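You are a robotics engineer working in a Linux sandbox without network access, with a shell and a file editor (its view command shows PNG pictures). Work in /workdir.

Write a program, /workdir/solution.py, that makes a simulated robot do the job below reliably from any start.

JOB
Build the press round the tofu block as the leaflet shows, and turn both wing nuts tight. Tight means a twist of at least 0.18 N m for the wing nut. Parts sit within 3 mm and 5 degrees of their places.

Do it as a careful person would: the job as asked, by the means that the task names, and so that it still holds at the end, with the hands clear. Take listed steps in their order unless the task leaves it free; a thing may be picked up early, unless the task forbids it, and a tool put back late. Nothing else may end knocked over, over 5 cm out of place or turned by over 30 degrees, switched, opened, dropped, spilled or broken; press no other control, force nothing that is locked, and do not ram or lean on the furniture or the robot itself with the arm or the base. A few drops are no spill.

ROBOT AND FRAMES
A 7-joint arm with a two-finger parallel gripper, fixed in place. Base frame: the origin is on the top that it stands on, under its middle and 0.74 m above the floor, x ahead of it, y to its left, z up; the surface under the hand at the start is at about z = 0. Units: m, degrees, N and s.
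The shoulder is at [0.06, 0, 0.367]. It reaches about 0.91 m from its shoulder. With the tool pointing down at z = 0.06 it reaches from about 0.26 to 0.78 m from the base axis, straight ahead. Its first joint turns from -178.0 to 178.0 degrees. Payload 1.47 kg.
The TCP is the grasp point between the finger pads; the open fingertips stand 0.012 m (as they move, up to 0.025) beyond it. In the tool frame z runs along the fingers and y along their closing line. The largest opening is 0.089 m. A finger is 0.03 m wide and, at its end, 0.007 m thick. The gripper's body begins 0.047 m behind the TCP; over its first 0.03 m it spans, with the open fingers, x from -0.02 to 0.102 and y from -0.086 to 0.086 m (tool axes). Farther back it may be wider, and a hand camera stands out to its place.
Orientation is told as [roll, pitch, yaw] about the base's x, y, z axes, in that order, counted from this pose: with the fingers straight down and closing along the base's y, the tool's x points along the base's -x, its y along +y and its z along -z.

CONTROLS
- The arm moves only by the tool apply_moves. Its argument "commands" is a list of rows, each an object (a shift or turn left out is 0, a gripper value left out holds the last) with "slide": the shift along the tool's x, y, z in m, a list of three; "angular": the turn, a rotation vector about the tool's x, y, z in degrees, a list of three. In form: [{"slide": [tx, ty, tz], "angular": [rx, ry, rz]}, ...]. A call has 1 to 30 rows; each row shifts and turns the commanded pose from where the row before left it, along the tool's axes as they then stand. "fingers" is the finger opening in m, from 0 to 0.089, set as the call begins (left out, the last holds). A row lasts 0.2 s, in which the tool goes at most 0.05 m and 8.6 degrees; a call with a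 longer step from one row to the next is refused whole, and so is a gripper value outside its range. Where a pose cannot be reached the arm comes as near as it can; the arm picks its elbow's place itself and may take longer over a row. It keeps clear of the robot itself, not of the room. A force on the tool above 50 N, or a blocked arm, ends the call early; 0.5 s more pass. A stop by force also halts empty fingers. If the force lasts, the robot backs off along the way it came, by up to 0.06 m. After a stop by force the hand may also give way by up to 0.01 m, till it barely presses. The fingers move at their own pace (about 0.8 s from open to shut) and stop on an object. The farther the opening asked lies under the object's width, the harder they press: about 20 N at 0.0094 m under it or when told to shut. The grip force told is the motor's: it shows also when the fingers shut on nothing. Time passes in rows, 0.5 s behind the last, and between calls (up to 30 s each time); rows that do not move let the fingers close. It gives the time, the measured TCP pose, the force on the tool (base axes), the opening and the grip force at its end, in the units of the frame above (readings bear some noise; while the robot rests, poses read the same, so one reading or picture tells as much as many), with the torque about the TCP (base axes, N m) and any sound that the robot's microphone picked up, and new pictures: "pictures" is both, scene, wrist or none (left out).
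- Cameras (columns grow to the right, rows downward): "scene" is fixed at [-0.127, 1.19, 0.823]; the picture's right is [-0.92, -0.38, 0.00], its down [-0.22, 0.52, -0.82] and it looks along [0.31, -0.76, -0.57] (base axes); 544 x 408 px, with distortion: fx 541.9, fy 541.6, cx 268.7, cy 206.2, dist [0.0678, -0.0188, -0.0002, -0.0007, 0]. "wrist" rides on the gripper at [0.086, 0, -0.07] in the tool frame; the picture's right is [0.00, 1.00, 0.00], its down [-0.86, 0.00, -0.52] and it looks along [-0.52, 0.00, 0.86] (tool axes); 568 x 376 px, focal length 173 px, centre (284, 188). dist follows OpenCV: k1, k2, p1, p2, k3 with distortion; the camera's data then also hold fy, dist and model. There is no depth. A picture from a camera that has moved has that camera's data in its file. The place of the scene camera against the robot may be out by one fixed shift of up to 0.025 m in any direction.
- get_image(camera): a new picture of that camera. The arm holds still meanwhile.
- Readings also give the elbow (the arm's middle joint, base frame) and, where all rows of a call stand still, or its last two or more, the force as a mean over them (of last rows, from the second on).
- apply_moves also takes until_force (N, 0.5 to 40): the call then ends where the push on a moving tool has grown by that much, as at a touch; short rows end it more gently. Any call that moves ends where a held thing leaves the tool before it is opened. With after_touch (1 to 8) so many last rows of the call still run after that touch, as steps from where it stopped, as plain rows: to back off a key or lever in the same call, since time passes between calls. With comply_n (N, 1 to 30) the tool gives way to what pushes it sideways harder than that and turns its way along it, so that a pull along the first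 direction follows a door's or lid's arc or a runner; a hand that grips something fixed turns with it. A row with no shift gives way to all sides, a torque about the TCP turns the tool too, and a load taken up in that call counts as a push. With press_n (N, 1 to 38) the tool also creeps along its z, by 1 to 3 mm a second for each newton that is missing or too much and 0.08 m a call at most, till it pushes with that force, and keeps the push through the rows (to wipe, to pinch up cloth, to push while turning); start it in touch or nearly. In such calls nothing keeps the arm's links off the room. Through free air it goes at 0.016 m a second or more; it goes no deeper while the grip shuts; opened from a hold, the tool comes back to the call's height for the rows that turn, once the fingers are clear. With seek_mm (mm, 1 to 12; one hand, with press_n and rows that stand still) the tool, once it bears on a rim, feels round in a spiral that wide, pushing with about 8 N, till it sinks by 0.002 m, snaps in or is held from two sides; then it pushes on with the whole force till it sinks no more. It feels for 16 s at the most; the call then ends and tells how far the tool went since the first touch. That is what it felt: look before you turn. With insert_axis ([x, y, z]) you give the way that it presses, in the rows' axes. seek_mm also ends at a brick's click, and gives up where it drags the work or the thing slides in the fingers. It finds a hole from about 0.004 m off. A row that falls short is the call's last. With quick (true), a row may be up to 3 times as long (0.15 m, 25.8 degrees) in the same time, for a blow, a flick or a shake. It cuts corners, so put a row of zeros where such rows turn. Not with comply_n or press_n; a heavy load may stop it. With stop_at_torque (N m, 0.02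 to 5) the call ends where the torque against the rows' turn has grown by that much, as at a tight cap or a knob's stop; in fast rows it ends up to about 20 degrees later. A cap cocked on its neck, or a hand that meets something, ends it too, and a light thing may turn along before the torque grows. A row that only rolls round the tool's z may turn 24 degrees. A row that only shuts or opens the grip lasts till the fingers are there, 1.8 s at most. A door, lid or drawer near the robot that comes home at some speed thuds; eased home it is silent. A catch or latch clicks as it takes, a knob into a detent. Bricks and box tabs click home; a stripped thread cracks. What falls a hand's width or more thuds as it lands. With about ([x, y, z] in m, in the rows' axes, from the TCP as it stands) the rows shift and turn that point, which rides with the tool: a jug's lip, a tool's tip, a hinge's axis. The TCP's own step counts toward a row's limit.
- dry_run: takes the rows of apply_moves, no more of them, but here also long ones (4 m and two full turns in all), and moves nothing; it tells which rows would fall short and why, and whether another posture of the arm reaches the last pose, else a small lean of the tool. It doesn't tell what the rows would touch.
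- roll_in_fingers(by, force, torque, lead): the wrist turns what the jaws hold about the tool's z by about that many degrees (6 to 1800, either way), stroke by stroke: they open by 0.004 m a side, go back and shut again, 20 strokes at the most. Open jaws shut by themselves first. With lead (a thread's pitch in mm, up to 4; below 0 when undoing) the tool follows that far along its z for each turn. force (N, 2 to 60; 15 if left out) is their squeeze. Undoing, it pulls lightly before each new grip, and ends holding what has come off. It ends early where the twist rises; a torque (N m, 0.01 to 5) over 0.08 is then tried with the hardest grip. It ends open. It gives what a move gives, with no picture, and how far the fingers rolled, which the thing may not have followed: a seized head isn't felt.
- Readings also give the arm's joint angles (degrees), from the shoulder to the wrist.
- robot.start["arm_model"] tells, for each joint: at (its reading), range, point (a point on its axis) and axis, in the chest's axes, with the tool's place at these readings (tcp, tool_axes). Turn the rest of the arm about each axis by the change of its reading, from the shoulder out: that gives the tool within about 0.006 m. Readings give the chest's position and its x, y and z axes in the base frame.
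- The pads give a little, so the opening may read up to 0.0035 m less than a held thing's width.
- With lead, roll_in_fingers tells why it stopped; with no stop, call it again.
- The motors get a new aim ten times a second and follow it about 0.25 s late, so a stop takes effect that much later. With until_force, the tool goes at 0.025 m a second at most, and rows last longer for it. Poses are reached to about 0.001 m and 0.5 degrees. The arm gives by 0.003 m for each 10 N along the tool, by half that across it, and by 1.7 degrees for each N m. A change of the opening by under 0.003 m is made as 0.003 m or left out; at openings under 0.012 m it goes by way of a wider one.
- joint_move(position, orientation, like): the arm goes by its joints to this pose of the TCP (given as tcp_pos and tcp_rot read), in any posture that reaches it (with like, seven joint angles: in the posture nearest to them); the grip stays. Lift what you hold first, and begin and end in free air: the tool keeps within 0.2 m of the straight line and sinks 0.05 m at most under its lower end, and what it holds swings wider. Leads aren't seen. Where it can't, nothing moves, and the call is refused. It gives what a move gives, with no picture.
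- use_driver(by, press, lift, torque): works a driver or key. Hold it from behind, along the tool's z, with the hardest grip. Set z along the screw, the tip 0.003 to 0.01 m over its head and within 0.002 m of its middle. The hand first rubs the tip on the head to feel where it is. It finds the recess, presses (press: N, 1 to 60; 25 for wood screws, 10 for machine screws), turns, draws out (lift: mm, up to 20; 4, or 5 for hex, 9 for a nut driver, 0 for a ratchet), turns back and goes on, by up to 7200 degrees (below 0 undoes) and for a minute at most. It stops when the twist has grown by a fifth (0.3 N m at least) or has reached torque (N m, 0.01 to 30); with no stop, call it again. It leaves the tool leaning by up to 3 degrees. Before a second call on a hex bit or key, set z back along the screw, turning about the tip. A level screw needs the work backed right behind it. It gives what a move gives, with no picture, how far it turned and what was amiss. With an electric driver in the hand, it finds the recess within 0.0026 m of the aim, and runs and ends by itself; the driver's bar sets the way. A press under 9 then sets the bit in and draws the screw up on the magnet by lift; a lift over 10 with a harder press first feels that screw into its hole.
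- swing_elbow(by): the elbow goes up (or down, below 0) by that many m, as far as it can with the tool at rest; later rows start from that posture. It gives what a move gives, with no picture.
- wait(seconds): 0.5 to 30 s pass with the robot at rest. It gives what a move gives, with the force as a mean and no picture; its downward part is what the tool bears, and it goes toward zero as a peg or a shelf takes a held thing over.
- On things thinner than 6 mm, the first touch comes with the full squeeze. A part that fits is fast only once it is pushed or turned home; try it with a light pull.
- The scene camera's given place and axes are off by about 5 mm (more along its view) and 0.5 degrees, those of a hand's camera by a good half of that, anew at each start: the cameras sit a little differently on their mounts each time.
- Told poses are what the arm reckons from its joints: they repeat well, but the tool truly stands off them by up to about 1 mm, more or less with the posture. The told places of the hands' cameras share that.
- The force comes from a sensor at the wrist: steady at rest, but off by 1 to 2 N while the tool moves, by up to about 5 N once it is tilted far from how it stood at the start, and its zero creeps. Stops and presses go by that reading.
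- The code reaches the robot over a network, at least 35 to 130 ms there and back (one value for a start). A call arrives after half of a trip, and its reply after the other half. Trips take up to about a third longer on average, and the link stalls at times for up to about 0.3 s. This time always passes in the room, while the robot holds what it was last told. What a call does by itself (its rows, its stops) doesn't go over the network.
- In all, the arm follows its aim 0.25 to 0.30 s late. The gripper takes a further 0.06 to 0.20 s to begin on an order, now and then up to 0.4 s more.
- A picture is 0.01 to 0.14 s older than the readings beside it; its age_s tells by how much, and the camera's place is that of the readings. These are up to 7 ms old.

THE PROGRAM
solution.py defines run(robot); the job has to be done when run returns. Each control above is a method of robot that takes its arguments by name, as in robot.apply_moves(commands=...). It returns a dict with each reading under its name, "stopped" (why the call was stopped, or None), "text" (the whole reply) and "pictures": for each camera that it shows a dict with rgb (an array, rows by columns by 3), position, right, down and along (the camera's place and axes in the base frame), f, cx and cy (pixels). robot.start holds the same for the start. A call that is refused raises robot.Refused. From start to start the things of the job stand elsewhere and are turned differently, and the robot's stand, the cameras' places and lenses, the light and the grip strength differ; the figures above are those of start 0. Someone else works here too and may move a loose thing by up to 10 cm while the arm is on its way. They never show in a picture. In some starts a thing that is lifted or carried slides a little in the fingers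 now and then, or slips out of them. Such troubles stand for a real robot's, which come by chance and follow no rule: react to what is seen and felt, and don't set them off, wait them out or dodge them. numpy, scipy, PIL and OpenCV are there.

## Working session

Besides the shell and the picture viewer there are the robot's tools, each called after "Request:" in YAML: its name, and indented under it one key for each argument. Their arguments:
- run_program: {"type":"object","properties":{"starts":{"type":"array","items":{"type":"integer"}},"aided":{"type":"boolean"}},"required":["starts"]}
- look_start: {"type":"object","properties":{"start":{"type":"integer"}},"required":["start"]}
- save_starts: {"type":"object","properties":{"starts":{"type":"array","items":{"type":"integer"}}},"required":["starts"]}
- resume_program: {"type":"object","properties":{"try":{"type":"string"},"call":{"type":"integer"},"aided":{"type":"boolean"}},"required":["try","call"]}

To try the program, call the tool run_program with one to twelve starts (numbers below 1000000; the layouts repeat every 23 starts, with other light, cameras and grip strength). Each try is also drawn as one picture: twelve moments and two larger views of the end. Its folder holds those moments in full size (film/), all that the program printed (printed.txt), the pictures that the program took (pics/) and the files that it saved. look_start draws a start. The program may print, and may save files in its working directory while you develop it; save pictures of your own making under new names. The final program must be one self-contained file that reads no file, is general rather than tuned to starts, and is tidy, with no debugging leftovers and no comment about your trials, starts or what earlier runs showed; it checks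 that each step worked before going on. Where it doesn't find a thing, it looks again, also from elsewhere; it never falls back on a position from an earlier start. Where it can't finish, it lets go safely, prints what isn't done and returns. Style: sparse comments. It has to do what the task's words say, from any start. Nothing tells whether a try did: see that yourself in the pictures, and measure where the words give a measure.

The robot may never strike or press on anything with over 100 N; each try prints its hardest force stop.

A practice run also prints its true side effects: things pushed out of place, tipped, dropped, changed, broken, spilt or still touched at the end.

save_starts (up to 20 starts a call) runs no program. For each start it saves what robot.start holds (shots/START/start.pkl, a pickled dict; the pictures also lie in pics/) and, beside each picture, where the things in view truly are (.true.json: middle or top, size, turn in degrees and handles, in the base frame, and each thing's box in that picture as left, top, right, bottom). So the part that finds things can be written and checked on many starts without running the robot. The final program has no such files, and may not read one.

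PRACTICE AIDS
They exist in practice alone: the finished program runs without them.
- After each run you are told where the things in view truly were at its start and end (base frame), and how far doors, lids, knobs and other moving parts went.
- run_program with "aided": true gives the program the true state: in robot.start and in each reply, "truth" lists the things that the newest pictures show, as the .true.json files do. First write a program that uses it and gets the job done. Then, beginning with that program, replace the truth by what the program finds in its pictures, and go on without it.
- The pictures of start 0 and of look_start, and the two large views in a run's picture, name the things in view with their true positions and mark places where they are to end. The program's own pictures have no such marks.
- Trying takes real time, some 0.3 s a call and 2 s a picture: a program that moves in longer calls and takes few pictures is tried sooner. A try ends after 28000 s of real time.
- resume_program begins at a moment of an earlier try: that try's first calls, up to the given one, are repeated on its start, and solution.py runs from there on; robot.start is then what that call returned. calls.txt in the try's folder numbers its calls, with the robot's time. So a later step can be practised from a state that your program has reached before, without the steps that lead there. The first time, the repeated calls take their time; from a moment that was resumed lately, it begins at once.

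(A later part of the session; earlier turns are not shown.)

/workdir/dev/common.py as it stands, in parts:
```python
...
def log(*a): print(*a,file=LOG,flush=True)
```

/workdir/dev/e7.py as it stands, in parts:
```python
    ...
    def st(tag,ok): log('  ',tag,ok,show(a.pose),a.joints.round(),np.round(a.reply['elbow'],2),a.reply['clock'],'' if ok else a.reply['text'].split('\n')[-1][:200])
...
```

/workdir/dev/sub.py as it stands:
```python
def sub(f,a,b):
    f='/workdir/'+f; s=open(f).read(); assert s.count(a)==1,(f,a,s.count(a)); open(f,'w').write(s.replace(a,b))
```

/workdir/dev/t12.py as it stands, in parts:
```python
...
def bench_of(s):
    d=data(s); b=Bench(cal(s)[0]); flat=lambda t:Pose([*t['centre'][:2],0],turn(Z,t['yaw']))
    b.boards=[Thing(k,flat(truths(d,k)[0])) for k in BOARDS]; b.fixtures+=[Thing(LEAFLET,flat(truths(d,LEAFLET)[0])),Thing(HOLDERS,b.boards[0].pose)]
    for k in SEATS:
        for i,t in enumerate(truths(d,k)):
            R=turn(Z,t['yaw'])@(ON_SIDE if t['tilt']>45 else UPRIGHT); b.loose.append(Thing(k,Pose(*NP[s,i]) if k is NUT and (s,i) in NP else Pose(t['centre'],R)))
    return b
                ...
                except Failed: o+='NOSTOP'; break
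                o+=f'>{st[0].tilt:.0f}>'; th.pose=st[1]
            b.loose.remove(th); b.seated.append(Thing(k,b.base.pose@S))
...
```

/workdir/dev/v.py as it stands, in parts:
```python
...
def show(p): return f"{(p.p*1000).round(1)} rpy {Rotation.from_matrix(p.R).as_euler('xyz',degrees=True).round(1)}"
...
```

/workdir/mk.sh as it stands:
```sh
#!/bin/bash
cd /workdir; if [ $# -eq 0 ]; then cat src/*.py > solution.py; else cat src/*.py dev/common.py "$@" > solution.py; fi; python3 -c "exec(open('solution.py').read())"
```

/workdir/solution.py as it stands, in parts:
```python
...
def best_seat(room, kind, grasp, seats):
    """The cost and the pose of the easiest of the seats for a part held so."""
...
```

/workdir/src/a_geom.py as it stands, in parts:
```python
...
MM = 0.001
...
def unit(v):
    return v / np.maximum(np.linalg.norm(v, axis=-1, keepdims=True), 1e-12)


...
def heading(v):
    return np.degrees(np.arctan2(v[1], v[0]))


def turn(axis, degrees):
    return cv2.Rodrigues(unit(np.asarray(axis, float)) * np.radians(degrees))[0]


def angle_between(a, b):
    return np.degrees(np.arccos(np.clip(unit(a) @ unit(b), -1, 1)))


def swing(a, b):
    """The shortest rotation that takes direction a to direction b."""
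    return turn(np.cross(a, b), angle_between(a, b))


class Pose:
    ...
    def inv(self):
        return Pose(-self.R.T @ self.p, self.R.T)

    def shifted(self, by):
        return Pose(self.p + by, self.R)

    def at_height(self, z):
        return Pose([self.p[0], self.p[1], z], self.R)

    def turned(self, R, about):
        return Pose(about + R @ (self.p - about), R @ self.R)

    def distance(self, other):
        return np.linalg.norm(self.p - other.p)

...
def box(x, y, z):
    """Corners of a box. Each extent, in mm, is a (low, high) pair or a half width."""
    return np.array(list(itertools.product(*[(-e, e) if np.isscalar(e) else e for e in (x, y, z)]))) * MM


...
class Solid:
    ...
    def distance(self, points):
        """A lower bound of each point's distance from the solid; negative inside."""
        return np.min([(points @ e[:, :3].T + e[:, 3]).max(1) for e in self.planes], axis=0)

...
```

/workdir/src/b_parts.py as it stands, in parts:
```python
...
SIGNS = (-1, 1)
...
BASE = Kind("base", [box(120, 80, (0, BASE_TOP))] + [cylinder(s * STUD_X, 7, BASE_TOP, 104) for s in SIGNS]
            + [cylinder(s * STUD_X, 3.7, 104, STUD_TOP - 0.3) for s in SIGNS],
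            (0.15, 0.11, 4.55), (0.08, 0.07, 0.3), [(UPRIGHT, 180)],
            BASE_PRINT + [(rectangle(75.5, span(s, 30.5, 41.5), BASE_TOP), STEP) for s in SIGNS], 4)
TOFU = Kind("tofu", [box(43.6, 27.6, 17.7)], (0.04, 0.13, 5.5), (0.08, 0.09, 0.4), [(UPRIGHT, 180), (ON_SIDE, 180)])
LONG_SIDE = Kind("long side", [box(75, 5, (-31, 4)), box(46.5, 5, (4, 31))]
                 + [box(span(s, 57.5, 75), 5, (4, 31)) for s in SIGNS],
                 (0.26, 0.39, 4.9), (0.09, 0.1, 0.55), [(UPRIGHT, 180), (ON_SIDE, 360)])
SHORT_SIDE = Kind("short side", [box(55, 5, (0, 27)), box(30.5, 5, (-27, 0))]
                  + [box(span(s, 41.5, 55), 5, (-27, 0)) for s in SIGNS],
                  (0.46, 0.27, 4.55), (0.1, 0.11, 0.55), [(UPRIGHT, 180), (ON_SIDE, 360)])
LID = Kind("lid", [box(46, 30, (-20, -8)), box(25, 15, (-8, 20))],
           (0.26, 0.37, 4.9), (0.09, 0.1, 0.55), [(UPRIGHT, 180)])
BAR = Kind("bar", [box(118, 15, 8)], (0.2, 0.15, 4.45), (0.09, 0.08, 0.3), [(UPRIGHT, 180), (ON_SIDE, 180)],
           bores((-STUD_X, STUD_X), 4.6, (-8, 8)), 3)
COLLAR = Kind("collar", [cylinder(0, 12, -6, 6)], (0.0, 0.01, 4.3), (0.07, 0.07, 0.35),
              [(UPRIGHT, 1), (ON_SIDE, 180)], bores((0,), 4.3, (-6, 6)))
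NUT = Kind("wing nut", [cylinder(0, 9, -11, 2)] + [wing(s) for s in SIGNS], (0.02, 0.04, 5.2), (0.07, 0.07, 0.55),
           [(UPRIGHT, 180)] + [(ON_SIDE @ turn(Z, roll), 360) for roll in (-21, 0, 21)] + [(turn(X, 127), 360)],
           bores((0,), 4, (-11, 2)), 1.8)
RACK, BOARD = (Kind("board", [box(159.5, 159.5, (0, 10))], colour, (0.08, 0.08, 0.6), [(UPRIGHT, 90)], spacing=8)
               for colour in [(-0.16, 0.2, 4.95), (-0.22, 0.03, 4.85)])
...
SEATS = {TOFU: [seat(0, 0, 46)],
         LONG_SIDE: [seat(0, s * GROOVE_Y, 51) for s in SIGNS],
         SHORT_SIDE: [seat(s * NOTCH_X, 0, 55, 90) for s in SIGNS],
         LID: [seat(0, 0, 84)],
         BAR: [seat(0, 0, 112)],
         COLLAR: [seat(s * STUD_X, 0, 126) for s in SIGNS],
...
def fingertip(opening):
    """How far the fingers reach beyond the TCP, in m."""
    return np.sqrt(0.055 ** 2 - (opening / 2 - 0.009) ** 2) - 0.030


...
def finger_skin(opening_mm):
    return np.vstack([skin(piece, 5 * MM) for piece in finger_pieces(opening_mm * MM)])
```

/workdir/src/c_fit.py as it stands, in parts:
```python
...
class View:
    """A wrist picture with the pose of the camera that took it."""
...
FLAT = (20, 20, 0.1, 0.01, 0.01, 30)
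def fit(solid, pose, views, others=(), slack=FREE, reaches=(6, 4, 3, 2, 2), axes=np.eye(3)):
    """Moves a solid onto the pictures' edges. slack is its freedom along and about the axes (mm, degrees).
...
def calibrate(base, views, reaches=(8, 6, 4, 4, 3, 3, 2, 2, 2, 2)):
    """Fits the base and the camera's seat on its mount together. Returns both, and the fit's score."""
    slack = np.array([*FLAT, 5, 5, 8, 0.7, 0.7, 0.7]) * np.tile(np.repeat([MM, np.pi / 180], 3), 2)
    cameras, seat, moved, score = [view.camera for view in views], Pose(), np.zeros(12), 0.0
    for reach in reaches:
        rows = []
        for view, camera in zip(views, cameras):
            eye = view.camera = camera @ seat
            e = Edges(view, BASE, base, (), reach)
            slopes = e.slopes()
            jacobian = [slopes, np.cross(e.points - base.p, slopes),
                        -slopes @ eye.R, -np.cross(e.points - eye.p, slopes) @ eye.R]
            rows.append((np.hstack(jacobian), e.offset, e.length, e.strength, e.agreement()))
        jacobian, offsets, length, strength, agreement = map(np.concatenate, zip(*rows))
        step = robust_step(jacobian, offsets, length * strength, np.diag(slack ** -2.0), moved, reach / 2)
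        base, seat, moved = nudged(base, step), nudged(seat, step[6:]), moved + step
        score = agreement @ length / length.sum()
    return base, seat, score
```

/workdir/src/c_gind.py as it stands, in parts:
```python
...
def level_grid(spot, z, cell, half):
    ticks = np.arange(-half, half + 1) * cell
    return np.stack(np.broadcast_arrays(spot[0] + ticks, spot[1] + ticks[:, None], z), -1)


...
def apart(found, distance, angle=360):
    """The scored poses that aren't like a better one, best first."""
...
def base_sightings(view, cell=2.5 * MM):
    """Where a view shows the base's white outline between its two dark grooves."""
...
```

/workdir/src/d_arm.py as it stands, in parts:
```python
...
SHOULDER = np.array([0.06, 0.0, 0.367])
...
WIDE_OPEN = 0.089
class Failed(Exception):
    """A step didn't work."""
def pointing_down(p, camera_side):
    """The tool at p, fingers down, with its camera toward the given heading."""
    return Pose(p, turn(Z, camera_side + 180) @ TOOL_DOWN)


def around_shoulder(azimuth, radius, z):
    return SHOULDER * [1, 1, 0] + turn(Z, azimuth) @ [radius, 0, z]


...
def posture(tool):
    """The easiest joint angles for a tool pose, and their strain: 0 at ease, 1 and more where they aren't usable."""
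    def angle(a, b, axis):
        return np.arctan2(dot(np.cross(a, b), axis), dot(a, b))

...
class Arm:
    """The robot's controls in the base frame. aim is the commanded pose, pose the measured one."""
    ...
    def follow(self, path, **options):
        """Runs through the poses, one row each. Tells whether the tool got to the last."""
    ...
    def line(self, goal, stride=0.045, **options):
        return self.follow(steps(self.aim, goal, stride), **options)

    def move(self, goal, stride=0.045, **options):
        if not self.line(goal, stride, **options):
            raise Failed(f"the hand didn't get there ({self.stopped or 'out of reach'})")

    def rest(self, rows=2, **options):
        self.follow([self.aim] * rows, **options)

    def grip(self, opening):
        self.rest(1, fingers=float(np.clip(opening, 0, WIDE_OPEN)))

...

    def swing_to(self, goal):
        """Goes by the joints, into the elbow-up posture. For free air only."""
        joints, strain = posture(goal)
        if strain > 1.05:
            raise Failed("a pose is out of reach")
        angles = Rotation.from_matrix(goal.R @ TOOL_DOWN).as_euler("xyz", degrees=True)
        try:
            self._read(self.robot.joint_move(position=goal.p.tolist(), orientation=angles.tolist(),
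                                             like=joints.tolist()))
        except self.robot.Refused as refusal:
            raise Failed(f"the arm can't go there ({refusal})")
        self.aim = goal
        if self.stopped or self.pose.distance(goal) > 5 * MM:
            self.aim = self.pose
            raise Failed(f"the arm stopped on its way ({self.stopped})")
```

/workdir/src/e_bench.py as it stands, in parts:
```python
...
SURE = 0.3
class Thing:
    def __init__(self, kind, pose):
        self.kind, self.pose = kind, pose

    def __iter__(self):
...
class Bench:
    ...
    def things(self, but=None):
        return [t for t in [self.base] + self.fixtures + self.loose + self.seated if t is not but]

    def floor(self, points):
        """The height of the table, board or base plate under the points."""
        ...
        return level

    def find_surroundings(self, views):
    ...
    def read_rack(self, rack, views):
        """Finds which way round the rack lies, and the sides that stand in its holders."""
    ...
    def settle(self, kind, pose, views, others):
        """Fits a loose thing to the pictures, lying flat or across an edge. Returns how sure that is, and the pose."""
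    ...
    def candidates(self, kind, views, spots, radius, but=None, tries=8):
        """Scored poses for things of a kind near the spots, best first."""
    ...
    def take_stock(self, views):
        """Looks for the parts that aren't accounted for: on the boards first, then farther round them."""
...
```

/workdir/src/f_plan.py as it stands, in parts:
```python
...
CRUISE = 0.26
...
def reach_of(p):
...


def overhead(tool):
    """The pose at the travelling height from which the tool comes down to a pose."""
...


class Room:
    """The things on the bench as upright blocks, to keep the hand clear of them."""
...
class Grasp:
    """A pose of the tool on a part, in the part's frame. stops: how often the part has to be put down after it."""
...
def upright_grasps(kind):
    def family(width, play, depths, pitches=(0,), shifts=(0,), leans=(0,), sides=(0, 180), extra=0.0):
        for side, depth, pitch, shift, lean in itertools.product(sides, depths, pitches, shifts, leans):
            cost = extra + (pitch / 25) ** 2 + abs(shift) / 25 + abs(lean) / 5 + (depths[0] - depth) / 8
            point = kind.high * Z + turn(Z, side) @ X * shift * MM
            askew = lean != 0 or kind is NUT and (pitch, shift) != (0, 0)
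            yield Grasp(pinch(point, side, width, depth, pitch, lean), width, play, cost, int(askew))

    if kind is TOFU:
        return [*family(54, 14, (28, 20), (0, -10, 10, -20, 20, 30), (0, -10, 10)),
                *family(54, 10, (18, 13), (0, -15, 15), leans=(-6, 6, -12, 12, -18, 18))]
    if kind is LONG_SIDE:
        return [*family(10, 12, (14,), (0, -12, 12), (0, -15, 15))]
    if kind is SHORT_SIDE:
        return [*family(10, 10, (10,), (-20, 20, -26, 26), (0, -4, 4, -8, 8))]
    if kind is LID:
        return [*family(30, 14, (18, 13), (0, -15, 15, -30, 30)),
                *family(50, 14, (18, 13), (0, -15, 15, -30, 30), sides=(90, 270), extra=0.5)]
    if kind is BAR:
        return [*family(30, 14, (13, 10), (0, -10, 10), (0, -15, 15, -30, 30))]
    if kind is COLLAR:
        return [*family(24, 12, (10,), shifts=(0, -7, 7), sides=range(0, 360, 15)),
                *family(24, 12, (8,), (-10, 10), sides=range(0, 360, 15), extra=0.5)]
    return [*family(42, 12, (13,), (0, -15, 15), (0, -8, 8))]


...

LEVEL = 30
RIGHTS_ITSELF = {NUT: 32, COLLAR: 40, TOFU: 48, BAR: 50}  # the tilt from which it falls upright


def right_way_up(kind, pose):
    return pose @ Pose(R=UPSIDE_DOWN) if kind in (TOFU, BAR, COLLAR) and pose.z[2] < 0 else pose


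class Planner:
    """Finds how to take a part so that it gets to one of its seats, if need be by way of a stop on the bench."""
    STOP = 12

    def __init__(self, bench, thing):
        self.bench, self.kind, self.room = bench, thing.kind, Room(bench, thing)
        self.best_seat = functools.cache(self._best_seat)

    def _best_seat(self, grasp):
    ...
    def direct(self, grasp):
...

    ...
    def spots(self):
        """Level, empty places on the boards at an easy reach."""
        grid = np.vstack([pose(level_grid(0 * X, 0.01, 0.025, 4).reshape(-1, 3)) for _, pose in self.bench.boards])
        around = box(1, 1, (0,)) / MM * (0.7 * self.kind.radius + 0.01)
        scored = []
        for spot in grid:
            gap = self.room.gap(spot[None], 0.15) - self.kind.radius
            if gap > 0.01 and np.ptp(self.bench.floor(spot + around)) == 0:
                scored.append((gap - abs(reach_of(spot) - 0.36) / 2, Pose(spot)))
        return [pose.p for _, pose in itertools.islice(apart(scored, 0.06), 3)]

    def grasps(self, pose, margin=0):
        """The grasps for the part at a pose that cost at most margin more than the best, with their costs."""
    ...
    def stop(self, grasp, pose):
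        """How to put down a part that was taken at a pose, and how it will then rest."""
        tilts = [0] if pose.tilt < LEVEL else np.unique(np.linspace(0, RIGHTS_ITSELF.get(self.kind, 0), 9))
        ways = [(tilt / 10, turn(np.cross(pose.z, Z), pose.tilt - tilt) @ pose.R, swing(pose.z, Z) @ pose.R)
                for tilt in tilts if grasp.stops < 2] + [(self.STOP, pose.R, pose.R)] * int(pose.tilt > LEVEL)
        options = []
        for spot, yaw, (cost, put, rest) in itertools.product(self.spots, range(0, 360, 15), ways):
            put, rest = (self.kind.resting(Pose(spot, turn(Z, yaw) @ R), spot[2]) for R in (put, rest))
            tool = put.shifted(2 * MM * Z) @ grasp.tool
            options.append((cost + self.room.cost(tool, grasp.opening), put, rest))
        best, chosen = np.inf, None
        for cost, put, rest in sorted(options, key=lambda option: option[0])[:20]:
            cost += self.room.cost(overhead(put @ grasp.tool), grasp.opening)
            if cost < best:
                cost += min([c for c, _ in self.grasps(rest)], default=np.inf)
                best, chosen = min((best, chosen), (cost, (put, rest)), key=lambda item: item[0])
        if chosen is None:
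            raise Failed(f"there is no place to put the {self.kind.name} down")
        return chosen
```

```bash
cd /workdir/dev && python3 - <<'E'
from sub import sub
f='src/f_plan.py'
sub(f,"family(42, 12, (13,), (0, -15, 15)","family(42, 12, (13, 9), (0, -15, 15)")
sub(f,'''        tilts = [0] if pose.tilt < LEVEL else np.unique(np.linspace(0, RIGHTS_ITSELF.get(self.kind, 0), 9))
        ways = [(tilt / 10, turn(np.cross(pose.z, Z), pose.tilt - tilt) @ pose.R, swing(pose.z, Z) @ pose.R)
                for tilt in tilts if grasp.stops < 2] + [(self.STOP, pose.R, pose.R)] * int(pose.tilt > LEVEL)
''','''        def tipped(up, tilt):
            return turn(np.cross(up, Z), angle_between(up, Z) - tilt) @ pose.R

        if pose.tilt < LEVEL:
            ways = [(0, tipped(pose.z, 0), tipped(pose.z, 0))]
        else:
            ways = [(self.STOP, tipped(pose.z, 90), tipped(pose.z, 90)), (2 * self.STOP, pose.R, pose.R)]
            for up in [] if grasp.stops > 1 else [pose.z, -pose.z] if self.kind in REVERSIBLE else [pose.z]:
                ways += [(tilt / 10, tipped(up, tilt), tipped(up, 0))
                         for tilt in range(RIGHTS_ITSELF.get(self.kind, 0), 0, -4)[:5]]
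''')
sub(f,"self.grasps(rest)]","self.grasps(right_way_up(self.kind, rest))]")
sub(f,"kind in (TOFU, BAR, COLLAR) and","kind in REVERSIBLE and")
sub(f,"LEVEL = 30\n","LEVEL = 30\nREVERSIBLE = TOFU, BAR, COLLAR\n")
f='src/d_arm.py'
sub(f,'''    def rest(self''','''    def steer(self, goal, stride=0.045, **options):
        """Like line, but reckons from the measured pose, so that the arm's lag behind its aim cancels."""
        return self.line(goal @ self.pose.inv() @ self.aim, stride, **options)

    def rest(self''')
sub(f,'''    def swing_to(self, goal):
        """Goes by the joints, into the elbow-up posture. For free air only."""
        joints, strain = posture(goal)
''','''    def swing_to(self, goal, then=None):
        """Goes by the joints, into a posture that suits the pose that comes next. For free air only."""
        joints, strain = posture(then or goal)
''')
E
cat > t17.py <<'E'
from t12 import *
b=bench_of(20); th=[t for t in b.loose if t.kind is TOFU][0]; pl=Planner(b,th)
for c,g in pl.grasps(th.pose,3)[:5]: print(c,show(g.tool),g.stops)
print(pl.spots)
E
python3 t17.py; python3 t12.py 2 5 16
```

```text
15.45718724734583 [ 0.   0.9 26.6] rpy [-174.    0.  180.] 1
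15.507045019756442 [ 0.   0.9 26.6] rpy [174.   0.  -0.] 1
15.538178508066906 [ 0.   0.8 21.6] rpy [-168.    0.  180.] 1
15.719634003743552 [ 0.   0.8 21.6] rpy [168.   0.   0.] 1
15.937717919383186 [ 1.   0.8 21.5] rpy [-167.6  -14.7  176.8] 1
[array([0.388, 0.69 , 0.01 ])]
2 |tof 2.1 |lon 1.1 1.1 |sho 2.1 2.2 |lid 1.9 |bar 0.6 |col 1.9 13.9>156>12.6>180>12.6>156>12.6>159> |win 12.9>24>0.4 14.5>32>0.4 44s
5 |tof 2.1 |lon 1.1 1.2 |sho 2.1 2.2 |lid 0.9 |bar 0.5 |col 1.5 1.4 |win 0.9 14.7>24>0.6 18s
16 |tof 2.4 |lon 1.1 1.2 |sho 2.1 2.4 |lid 1.4 |bar 0.6 |col 1.5 1.8 |win 12.7>24>0.4 12.5>90>12.4>24>0.7 18s
```

```bash
cd /workdir/dev && python3 - <<'E'
from sub import sub
f='src/f_plan.py'
sub(f,"askew = lean != 0 or kind is NUT","askew = kind is NUT")
sub(f,'''        """Level, empty places on the boards at an easy reach."""
        grid = np.vstack([pose(level_grid(0 * X, 0.01, 0.025, 4).reshape(-1, 3)) for _, pose in self.bench.boards])
        around = box(1, 1, (0,)) / MM * (0.7 * self.kind.radius + 0.01)
        scored = []
        for spot in grid:
            gap = self.room.gap(spot[None], 0.15) - self.kind.radius
            if gap > 0.01 and np.ptp(self.bench.floor(spot + around)) == 0:
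                scored.append((gap - abs(reach_of(spot) - 0.36) / 2, Pose(spot)))
''','''        """Level, empty places on and between the boards, at an easy reach."""
        corners = np.vstack([pose(kind.corners) for kind, pose in self.bench.boards + [self.bench.base]])
        area = cv2.convexHull(np.float32(corners[:, :2]))
        around = box(1, 1, (0,)) / MM * (0.7 * self.kind.radius + 0.015)
        scored = []
        for spot in level_grid(self.bench.base.pose.p, 0, 0.025, 24).reshape(-1, 3):
            levels = self.bench.floor(spot + around)
            if cv2.pointPolygonTest(area, spot[:2], False) > 0 and levels.min() == levels.max() < 0.02:
                gap = self.room.gap(spot[None], 0.15) - self.kind.radius
                scored += [(gap - abs(reach_of(spot) - 0.36) / 2, Pose(spot + levels[0] * Z))] * int(gap > 0.01)
''')
sub('dev/t12.py',"th.pose=st[1]","th.pose=right_way_up(k,st[1])")
E
cat > ../src/g_eyes.py <<'E'


# ---------------------------------------------------------------- getting about and looking

class Scout:
    """Moves the hand through free air, and keeps the model of the bench up to date from its camera."""

    def __init__(self, robot):
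        self.robot, self.arm, self.mount, self.bench = robot, Arm(robot), Pose(), None

    def look(self):
        picture = self.robot.get_image(camera="wrist")["pictures"]["wrist"]
        u, _, v = np.linalg.svd(np.stack([picture[axis] for axis in ("right", "down", "along")], 1))
        return View(picture, Pose(picture["position"], u @ v) @ self.mount, self.arm.pose, self.arm.opening)

    def rise(self):
        arm = self.arm
        if arm.aim.p[2] < 0.15:
            arm.line(arm.aim.at_height(0.15), 0.03)
        if arm.aim.p[2] < CRUISE - 0.01:
            arm.line(overhead(arm.aim))

    def travel(self, goal, then=None):
        """Goes to a pose over the top of everything."""
        arm, above = self.arm, goal if goal.p[2] > CRUISE else overhead(goal)
        self.rise()
        try:
            arm.swing_to(above, then or goal)
        except Failed:
            start, end = heading(arm.aim.p - SHOULDER), heading(goal.p - SHOULDER)
            for azimuth in np.clip(np.linspace(start, end, int(abs(end - start) / 50) + 2), -125, 90):
                arm.swing_to(pointing_down(around_shoulder(azimuth, 0.36, 0.3), azimuth))
            try:
                arm.swing_to(above, then or goal)
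            except Failed:
                arm.move(above)
        if above is not goal:
            arm.move(goal, 0.03)

    def look_at(self, spot, side, height=CRUISE):
        """A view from above a spot, with the camera turned by about side degrees from outward."""
        room, azimuth = Room(self.bench), np.clip(heading(spot - SHOULDER), -125, 90)
        options = []
        for radius, yaw in itertools.product(np.arange(0.22, 0.67, 0.04), side + np.arange(-60, 61, 30)):
            camera = around_shoulder(azimuth, radius, height)
            tool = pointing_down(camera - turn(Z, azimuth + yaw) @ X * 0.05, azimuth + yaw)
            options.append((room.cost(tool, WIDE_OPEN) + abs(radius - reach_of(spot)) * 20 + abs(yaw - side) / 90, tool))
        self.travel(min(options, key=lambda option: option[0])[1])
        return self.look()

    def sweep(self, side):
        """Views of the whole table, from an arc round the robot."""
        self.rise()
        self.arm.grip(WIDE_OPEN)
        azimuths, views = range(90, -121, -35), []
        for azimuth in azimuths if heading(self.arm.aim.p - SHOULDER) > -15 else azimuths[::-1]:
            self.travel(pointing_down(around_shoulder(azimuth, 0.36, 0.32), azimuth + side) @ Pose(R=turn(Y, 12)))
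            views.append(self.look())
        return views

    def study_base(self, guess):
        """Looks at the base from several sides, which also tells how the camera sits on its mount."""
        azimuth, views = heading(guess.p - SHOULDER), []
        across = azimuth + (heading(guess.y) - azimuth + 90) % 180 - 90
        for side in sorted([azimuth - 100, azimuth + 100], key=lambda s: -abs(s - across)) + [across]:
            self.travel(pointing_down(guess.p + 0.19 * Z, side))
            views.append(self.look())
        base, _, score = calibrate(guess, views)
        if score > 0.4:
            self.arm.move(self.arm.aim.at_height(0.19).shifted(base.p - guess.p), fingers=0.04)
            self.arm.move(self.arm.aim.at_height(0.11), 0.02)
            base, self.mount, _ = calibrate(base, views + [self.look()])
            self.bench = Bench(base)

    def survey(self):
        views = []
        for side in 70, -70:
            views += self.sweep(side)
            for _, guess in itertools.islice(apart([s for view in views for s in base_sightings(view)], 0.05), 2):
                self.study_base(guess)
                if self.bench:
                    for view in views:
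                        view.camera = view.camera @ self.mount
                    return self.survey_boards(views)
        raise Failed("the base of the press wasn't found")

    def survey_boards(self, views):
        self.bench.find_surroundings(views)
        self.rise()
        self.arm.grip(WIDE_OPEN)
        for kind, pose in self.bench.boards:
            aside = 0.07 * unit(np.cross(Z, pose.p - SHOULDER))
            views += [self.look_at(pose.p + sign * aside, sign * 70) for sign in SIGNS]
            if kind is RACK:
                self.bench.read_rack(pose, views)
        self.bench.take_stock(views)

    def find_again(self, thing):
        """Looks for a part that isn't where it was: nearby first, then all over the table."""
        bench, spot = self.bench, thing.pose.p
        bench.loose.remove(thing)
        self.rise()
        self.arm.grip(WIDE_OPEN)
        views = [self.look_at(spot, side) for side in (-80, 80)]
        found = bench.candidates(thing.kind, views, level_grid(spot, 0, 0.08, 1).reshape(-1, 3), 0.045, tries=16)
        bench.loose += [Thing(thing.kind, pose) for score, pose in found[:1] if score > 0.4]

    def next_part(self, kind):
        for side in -70, 70, 0, None:
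            parts = [thing for thing in self.bench.loose if thing.kind is kind]
            if parts:
                return min(parts, key=lambda thing: (thing.mishaps, thing.pose.distance(self.bench.base.pose)))
            if side is not None:
                self.bench.take_stock(self.sweep(side) + [self.look_at(pose.p, side) for _, pose in self.bench.boards])
        raise Failed(f"the {kind.name} wasn't found")
E
cat > ../src/h_build.py <<'E'


# ---------------------------------------------------------------- building

# How high over its seat a part first meets the press (mm), and the push that sets it home (N).
ENTRY = {TOFU: 0, LONG_SIDE: 8, SHORT_SIDE: 54, LID: 18, BAR: 36, COLLAR: 20, NUT: 8}
PROBES = sorted(itertools.product(np.arange(-2, 3) * 0.7 * MM, repeat=2), key=np.linalg.norm)[:21]
TIGHT = 0.26


class Lost(Failed):
    """A part isn't where it was thought to be."""


class Builder(Scout):
    def __init__(self, robot):
        super().__init__(robot)
        self.held = self.grasp = self.in_hand = None

    def recognise(self, thing, views):
        """Brings a loose part's pose up to date."""
        kind, bench = thing.kind, self.bench
        found = [bench.settle(kind, thing.pose, views, bench.things(thing))]
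        if kind is NUT or found[0][0] < 0.5:
            found += bench.candidates(kind, views, [thing.pose.p], 0.02, but=thing)
        score, pose = max(found, key=lambda item: item[0])
        if score < SURE:
            raise Lost(f"the {kind.name} isn't where it was")
        thing.pose = nearest_twin(kind, right_way_up(kind, pose), thing.pose)
        return score

    def take(self, thing, planner):
        arm, kind = self.arm, thing.kind
        options = planner.grasps(thing.pose, margin=6 * bool(thing.mishaps))
        if not options:
            raise Lost(f"the {kind.name} can't be gripped where it lies")
        grasp, planned = options[thing.mishaps % len(options)][1], thing.pose

        def over(clearance):
            tool = thing.pose @ grasp.tool
            if planned.tilt > LEVEL:
                tool = min((thing.pose @ g.tool for _, g in planner.grasps(thing.pose, 2)), default=tool,
                           key=lambda t: t.angle(arm.aim))
            back = unit(Z - tool.y * tool.y[2])
            tips = tool(finger_skin(round(grasp.opening / MM)))[:, 2].min()
            return tool.shifted(back * (thing.top - tips) + Z * clearance)

        self.travel(over(0.07), planned @ grasp.tool)
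        arm.grip(min(WIDE_OPEN, grasp.opening + 0.01))
        views = [self.look()]
        self.recognise(thing, views)
        if thing.pose.distance(planned) > 8 * MM or angle_between(thing.pose.z, planned.z) > 12:
            return self.take(thing, planner)
        arm.move(over(0.012), 0.02, fingers=grasp.opening)
        views.append(self.look())
        self.recognise(thing, views)

        tool = thing.pose @ grasp.tool
        if planned.tilt > LEVEL:
            alike = [g for _, g in planner.grasps(thing.pose, 30) if (thing.pose @ g.tool).angle(arm.aim) < 20]
            if not alike:
                raise Failed(f"the {kind.name} can't be gripped from this side")
            grasp = alike[0]
            tool = thing.pose @ grasp.tool
        elif planner.room.cost(tool, grasp.opening) == np.inf or tool.angle(arm.aim) > 10:
            raise Failed(f"the {kind.name} has moved")
        back = unit(Z - tool.y * tool.y[2])
        arm.steer(tool.shifted(back * ((arm.pose.p - tool.p) @ back - 8 * MM)), 0.005, fingers=grasp.opening)
        tips = tool(finger_skin(round(grasp.width / MM)))
        if (tips[:, 2] - self.bench.floor(tips)).min() < 1.5 * MM:
            arm.steer(tool.shifted(2 * MM * Z), 3 * MM, until_force=4)
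            arm.line(arm.aim.shifted(-7 * MM * Z), 0.7 * MM, until_force=3)
            arm.steer(arm.pose.shifted(Z * (fingertip(grasp.width) - fingertip(grasp.opening))))
        else:
            arm.steer(tool, 3 * MM, until_force=4)
        if arm.pose.distance(tool) > 3 * MM:
            raise Failed(f"the fingers met something on their way down to the {kind.name}")

        arm.grip(0.0495 if kind is TOFU else grasp.width - 0.014)
        arm.rest()
        self.held, self.grasp, self.in_hand = thing, grasp, arm.pose.inv() @ thing.pose
        self.check_grip()
        arm.line(arm.aim.shifted(0.016 * Z), 4 * MM)
        arm.line(arm.aim.shifted(0.02 * Z), 0.01)
        self.inspect_grip(self.look())

    def check_grip(self):
        if self.arm.squeeze < 1 or not -6 * MM < self.arm.opening - self.grasp.width < 5 * MM:
            raise Lost(f"the {self.held.kind.name} isn't in the fingers")

    def inspect_grip(self, view):
        """Finds how the held part sits between the pads."""
        self.check_grip()
        kind, tool = self.held.kind, self.arm.pose
        score, pose = fit_in_hand(kind, tool @ self.in_hand, view)
        self.in_hand, self.held.pose = tool.inv() @ pose, pose
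        return score

    def let_go(self):
        self.held.pose = self.arm.pose @ self.in_hand
        self.arm.grip(self.grasp.opening)
        self.held = None
        self.arm.line(self.arm.aim.shifted(0.035 * Z), 0.01)

    def put_down(self, planner):
        arm, thing = self.arm, self.held
        grasp = Grasp(self.in_hand.inv(), arm.opening / MM, 10, 0, self.grasp.stops)
        put, rest = planner.stop(grasp, thing.pose)
        self.travel((put @ grasp.tool).shifted(0.03 * Z), put @ grasp.tool)
        self.inspect_grip(self.look())
        drop = thing.pose(thing.kind.corners)[:, 2].min() - self.bench.floor(thing.pose.p)
        if arm.line(arm.aim.shifted((4 * MM - drop) * Z), 4 * MM, until_force=4):
            arm.line(arm.aim.shifted(-9 * MM * Z), 0.7 * MM, until_force=2.5)
        self.let_go()
        thing.pose = right_way_up(thing.kind, rest)

    def aim_at(self, seat, height):
        """The tool's pose that holds the part over its seat."""
        return (self.bench.base.pose @ seat).shifted(height * Z) @ self.in_hand.inv()

    def sight(self):
        """Finds the held part and the base in one picture."""
        view, base = self.look(), self.bench.base
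        self.inspect_grip(view)
        pose, score = fit(BASE, base.pose, [view], self.bench.seated + [self.held], FLAT, (4, 3, 2, 2))
        if score < SURE:
            raise Failed("the base isn't where it was")
        base.pose = pose
        return score

    def insert(self, planner):
        arm, thing, kind = self.arm, self.held, self.held.kind
        cost, seat = planner.best_seat(Grasp(self.in_hand.inv(), self.grasp.opening / MM, 0, 0))
        if cost == np.inf:
            return self.put_down(planner)
        entry = ENTRY[kind] * MM
        self.travel(self.aim_at(seat, max(entry + 0.025, 0.06)), self.aim_at(seat, 0))
        self.sight()
        arm.steer(self.aim_at(seat, entry + 9 * MM), 4 * MM, until_force=4)
        self.sight()
        for height in 6 * MM, 4 * MM:
            arm.steer(self.aim_at(seat, entry + height), 1.5 * MM)
        depth, bottom = entry, entry if kind is NUT else 0
        for probe in PROBES:
            target = seat.shifted([*probe, 0])
            arm.steer(self.aim_at(target, depth + 2 * MM), 1.5 * MM)
            for height, stride in (depth - 3 * MM, 0.7 * MM), (3 * MM, 2.5 * MM), (-3 * MM, 0.7 * MM):
                goal = self.aim_at(target, height)
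                if goal.p[2] < arm.pose.p[2] and not arm.steer(goal, stride, until_force=3.5):
                    break
            depth = arm.pose.p[2] - self.aim_at(seat, 0).p[2]
            if depth < bottom + 2 * MM:
                break
            arm.line(arm.aim.shifted(4 * MM * Z), 2 * MM)
        else:
            raise Failed(f"the {kind.name} didn't go in")
        if kind is NUT:
            self.screw_down()
        self.let_go()
        self.confirm(thing, seat)

    def confirm(self, thing, seat):
        bench = self.bench
        views = [self.look()]
        others = bench.things(thing)
        pose, score = fit(thing.kind, thing.pose, views, others, (5, 5, 1, 1, 1, 5), (4, 3, 2, 2))
        thing.pose = pose
        bench.loose.remove(thing)
        bench.seated.append(thing)
        return score

    def screw_down(self):
        arm = self.arm
        start = arm.aim
        for stroke in range(20):
            path = [start.shifted(-1.25 * MM * a / 360 * Z) @ Pose(R=turn(Z, a)) for a in range(6, 181, 6)]
            if not arm.follow(path, stop_at_torque=TIGHT):
                arm.rest(3)
                return
            arm.grip(0.054)
            start = start.shifted(-0.625 * MM * Z)
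            arm.follow([start @ Pose(R=turn(Z, a)) for a in range(160, -1, -20)])
            arm.grip(0)

    def mount_part(self, kind):
        for _ in range(10):
            thing = self.next_part(kind)
            planner = Planner(self.bench, thing)
            try:
                self.take(thing, planner)
                if planner.direct(self.grasp):
                    self.insert(planner)
                else:
                    self.put_down(planner)
                if thing in self.bench.seated:
                    return
            except Failed as trouble:
                print(f"Trying again: {trouble}.")
                thing.mishaps += 1
                if self.held:
                    self.let_go()
                if isinstance(trouble, Lost):
                    self.find_again(thing)
        raise Failed(f"the {kind.name} couldn't be fitted")


def run(robot):
    builder = Builder(robot)
    steps_left = [kind for kind, seats in SEATS.items() for _ in seats]
    try:
        builder.survey()
        while steps_left:
            builder.mount_part(steps_left[0])
            steps_left.pop(0)
        print("The press is built and both wing nuts are tight.")
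    except Failed as trouble:
        print(f"Stopped: {trouble}. Not done: {', '.join(kind.name for kind in steps_left)}.")
    builder.rise()
E
python3 - <<'E'
from sub import sub
sub('src/e_bench.py',"self.kind, self.pose = kind, pose\n","self.kind, self.pose, self.mishaps = kind, pose, 0\n")
sub('src/c_fit.py','''        score = agreement @ length / length.sum()
    return base, seat, score
''','''        score = agreement @ length / length.sum()
    for view, camera in zip(views, cameras):
        view.camera = camera
    return base, seat, score


def fit_in_hand(kind, pose, view):
    """Fits a held part, which can slide and swivel between the pads. Returns the score and the pose."""
    tool = view.tool
    if kind is not NUT:
        face = max([pose.x, pose.y, pose.z] if kind is not COLLAR else [np.cross(np.cross(pose.z, tool.y), pose.z), pose.z],
                   key=lambda axis: abs(axis @ tool.y))
        pose = pose.turned(swing(face * np.sign(face @ tool.y), tool.y), tool.p)
        pose = pose.shifted(tool.y * (tool.y @ (tool.p - pose.p)))
    slack = (3, 0.5, 2, 5, 5, 5) if kind is NUT else (3, 0.5, 1, 0.3, 3, 0.5)
    return fit(kind, pose, [view], slack=slack, axes=tool.R)[::-1]
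''')
sub('src/f_plan.py','''class Planner:''','''def nearest_twin(kind, pose, like):
    """Of the poses in which a part looks the same, the one most like another."""
    turns = range(0, 360, 1 if kind is COLLAR else 180)
    return min((pose @ Pose(R=turn(Z, yaw)) for yaw in turns), key=like.angle)


class Planner:''')
E
cat > trace.py <<'E'

import time as _t, traceback as _tb
_B=[None]; _V=[]; _depth=[0]
def _fmt(a):
    if isinstance(a,Pose): return show(a)
    if isinstance(a,Thing): return f'{getattr(a.kind,"name","?")} {show(a.pose)}'
    if isinstance(a,Kind): return a.name
    if isinstance(a,(float,np.floating)): return f'{a:.4g}'
    if isinstance(a,(int,str,bool,np.ndarray,np.bool_,type(None))): return str(a)
    if isinstance(a,tuple): return '('+', '.join(map(_fmt,a))+')'
    return '.'
_N={'tofu':'tofu block','lid':'press lid','bar':'press bar','collar':'black collar','wing nut':'wing nut','long side':'long mould side','short side':'short mould side','base':'tofu press base'}
_LAST={}
def _tr(th):
    T=[t for t in _LAST.get('truth') or [] if t['name']==_N.get(th.kind.name)]
    if not T: return ''
    t=min(T,key=lambda t:np.linalg.norm(th.pose.p-t['centre']))
    return f" TRUE d {((th.pose.p-t['centre'])*1000).round(1)} yaw {t['yaw']} tilt {t['tilt']}"
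def _wrap(cls,name):
    f=getattr(cls,name)
    def g(self,*a,**k):
        _B[0]=self; ind=' '*_depth[0]; short=name in('recognise','inspect_grip','sight','confirm','locate_base')
        if not short: log(ind+'>',name,*[_fmt(x) for x in a],f'call {_LAST["n"]}')
        _depth[0]+=1
        try: r=f(self,*a,**k)
        except Exception as e: log(ind+'!',name,repr(e)[:200]); raise
        finally: _depth[0]-=1
        if name in('recognise',): log(ind+'=',name,_fmt(r),_fmt(a[0]),_tr(a[0]),f'v{len(_V)-1}')
        if name=='confirm': log(ind+'=',name,_fmt(r),show(self.bench.base.pose.inv()@a[0].pose),_tr(a[0]),f'v{len(_V)-1}')
        if name=='inspect_grip': log(ind+'=',name,_fmt(r),'vs grasp',show(self.grasp.tool@self.in_hand),_tr(self.held),f'v{len(_V)-1}')
        if name in('sight','locate_base'): log(ind+'=',name,_fmt(r),show(self.bench.base.pose),_tr(self.bench.base))
        if name in('survey_boards','find_again'):
            for t in self.bench.loose: log(ind+'   ',_fmt(t))
        if _V and name in('recognise','inspect_grip','sight','confirm'): _V[-1]['after']=_state(self)
        return r
    setattr(cls,name,g)
def _state(s): return s.bench and [(t.kind.name,t.pose.p,t.pose.R,t is getattr(s,'held',None)) for t in [s.bench.base]+s.bench.loose+s.bench.seated]
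for _c in (Scout,)+tuple(Builder.__mro__[:-2]):
    for _n in list(_c.__dict__):
        if callable(_c.__dict__[_n]) and _n not in('__init__','look','rise','aim_at','check_grip','next_part','holding','height_over'): _wrap(_c,_n)
_look=Scout.look
def _lk(s):
    v=_look(s); h=getattr(s,'in_hand',None)
    _V.append(dict(png=cv2.imencode('.png',v.rgb)[1],f=v.focal,c=v.middle+0.5,cam=(v.camera.p,v.camera.R),tool=(v.tool.p,v.tool.R),w=v.opening,before=_state(s),in_hand=h and (h.p,h.R),truth=_LAST.get('truth'))); return v
Scout.look=_lk
class _R:
    def __init__(s,r): s.r=r; s.start=r.start; s.Refused=r.Refused; _LAST['n']=0
    def __getattr__(s,n):
        def f(**k):
            _LAST['n']+=1
            r=getattr(s.r,n)(**k)
            if n=='get_image': _LAST['truth']=r.get('truth')
            if n=='apply_moves':
                c=k['commands']; o={a:round(b,4) if isinstance(b,float) else b for a,b in k.items() if a!='commands'}
                extra=[l for l in r['text'].split('\n') if 'sound' in l.lower() or 'heard' in l.lower() or 'note' in l.lower()]
                log(' '*_depth[0]+'  m',_LAST['n'],len(c),(np.sum([x['slide'] for x in c],0)*1000).round(1),o,'t',r['clock'],(np.array(r['tcp_pos'])*1000).round(1),r['tcp_rot'],'w',round(r['gripper_width']*1000,1),'g',r['gripper_force'],'F',r['ft_force'],'T',r['ft_torque'],(r['stopped'] or '')[:60],*extra)
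            return r
        return f
_run=run
def run(robot):
    t=_t.process_time()
    try: _run(_R(robot))
    except Exception: print(_tb.format_exc()[-900:])
    print('cpu',round(_t.process_time()-t),'pics',len(_V),'clock',_B[0].arm.reply['clock'])
    pickle.dump(_V,open('views.pkl','wb'))
E
cd .. && ./mk.sh dev/trace.py
```

```text
(no output)
```

Request:
run_program:
  starts: [9]
  aided: true

```text
start 9: the program ran to its end; ended at 830 s after 555 calls; force stops 0; side effects: tp tofu was dropped, not set down; picture: runs/013_start9/film.png
truly, at the start (base frame, m): tofu press base middle [0.283, 0.301, 0.07], turned -106.0 degrees; tofu block middle [0.227, 0.089, 0.028], turned 175.0 degrees; long mould side middle [0.199, 0.601, 0.041], turned -90.0 degrees; short mould side middle [0.349, 0.601, 0.037], turned -90.0 degrees; black collar middle [0.367, 0.104, 0.016], turned 176.0 degrees; long mould side middle [0.274, 0.601, 0.041], turned -90.0 degrees; short mould side middle [0.424, 0.601, 0.037], turned -90.0 degrees; black collar middle [0.268, -0.064, 0.016], turned 9.0 degrees; press lid middle [0.21, -0.121, 0.03], turned -87.0 degrees; press bar middle [0.435, -0.058, 0.018], turned 132.0 degrees; wing nut middle [0.314, -0.087, 0.021], turned -87.0 degrees; wing nut middle [0.411, -0.201, 0.019], turned 103.0 degrees; tofu press leaflet middle [0.595, 0.31, 0.133], turned -92.0 degrees
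truly, at the end (base frame, m): tofu press base middle [0.283, 0.301, 0.07], turned -106.0 degrees; tofu block middle [0.282, 0.299, 0.046], turned 74.0 degrees; long mould side middle [0.249, 0.311, 0.051], turned -106.0 degrees; short mould side middle [0.297, 0.351, 0.055], turned 164.0 degrees; black collar middle [0.367, 0.104, 0.016], turned 176.0 degrees; long mould side middle [0.318, 0.291, 0.051], turned -106.0 degrees; short mould side middle [0.269, 0.251, 0.055], turned -16.0 degrees; black collar middle [0.268, -0.064, 0.016], turned 9.0 degrees; press lid middle [0.186, -0.035, 0.03], turned -87.0 degrees; press bar middle [0.435, -0.058, 0.018], turned 132.0 degrees; wing nut middle [0.314, -0.087, 0.021], turned -87.0 degrees; wing nut middle [0.39, -0.212, 0.011], turned 169.0 degrees; teal board middle [0.302, -0.047, 0.005], turned -87.0 degrees
Trying again: the tofu isn't in the fingers.
Trying again: the tofu isn't in the fingers.
Trying again: the arm can't go there (it found no way there; nothing moved).
Trying again: the tofu isn't where it was.
Trying again: the arm can't go there (it found no way there; nothing moved).
Trying again: the tofu has moved.
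Trying again: the arm can't go there (it found no way there; nothing moved).
Trying again: the lid isn't in the fingers.
Trying again: the hand didn't get there (out of reach).
Trying again: the lid isn't in the fingers.
Trying again: the hand didn't get there (out of reach).
Trying again: the lid isn't in the fingers.
Trying again: the hand didn't get there (out of reach).
Trying again: the lid isn't where it was.
Trying again: the hand didn't get there (out of reach).
Trying again: the lid isn't in the fingers.
Trying again: the hand didn't get there (out of reach).
Stopped: the lid couldn't be fitted. Not done: lid, bar, collar, collar, wing nut, wing nut.
cpu 70 pics 100 clock 829.5
```

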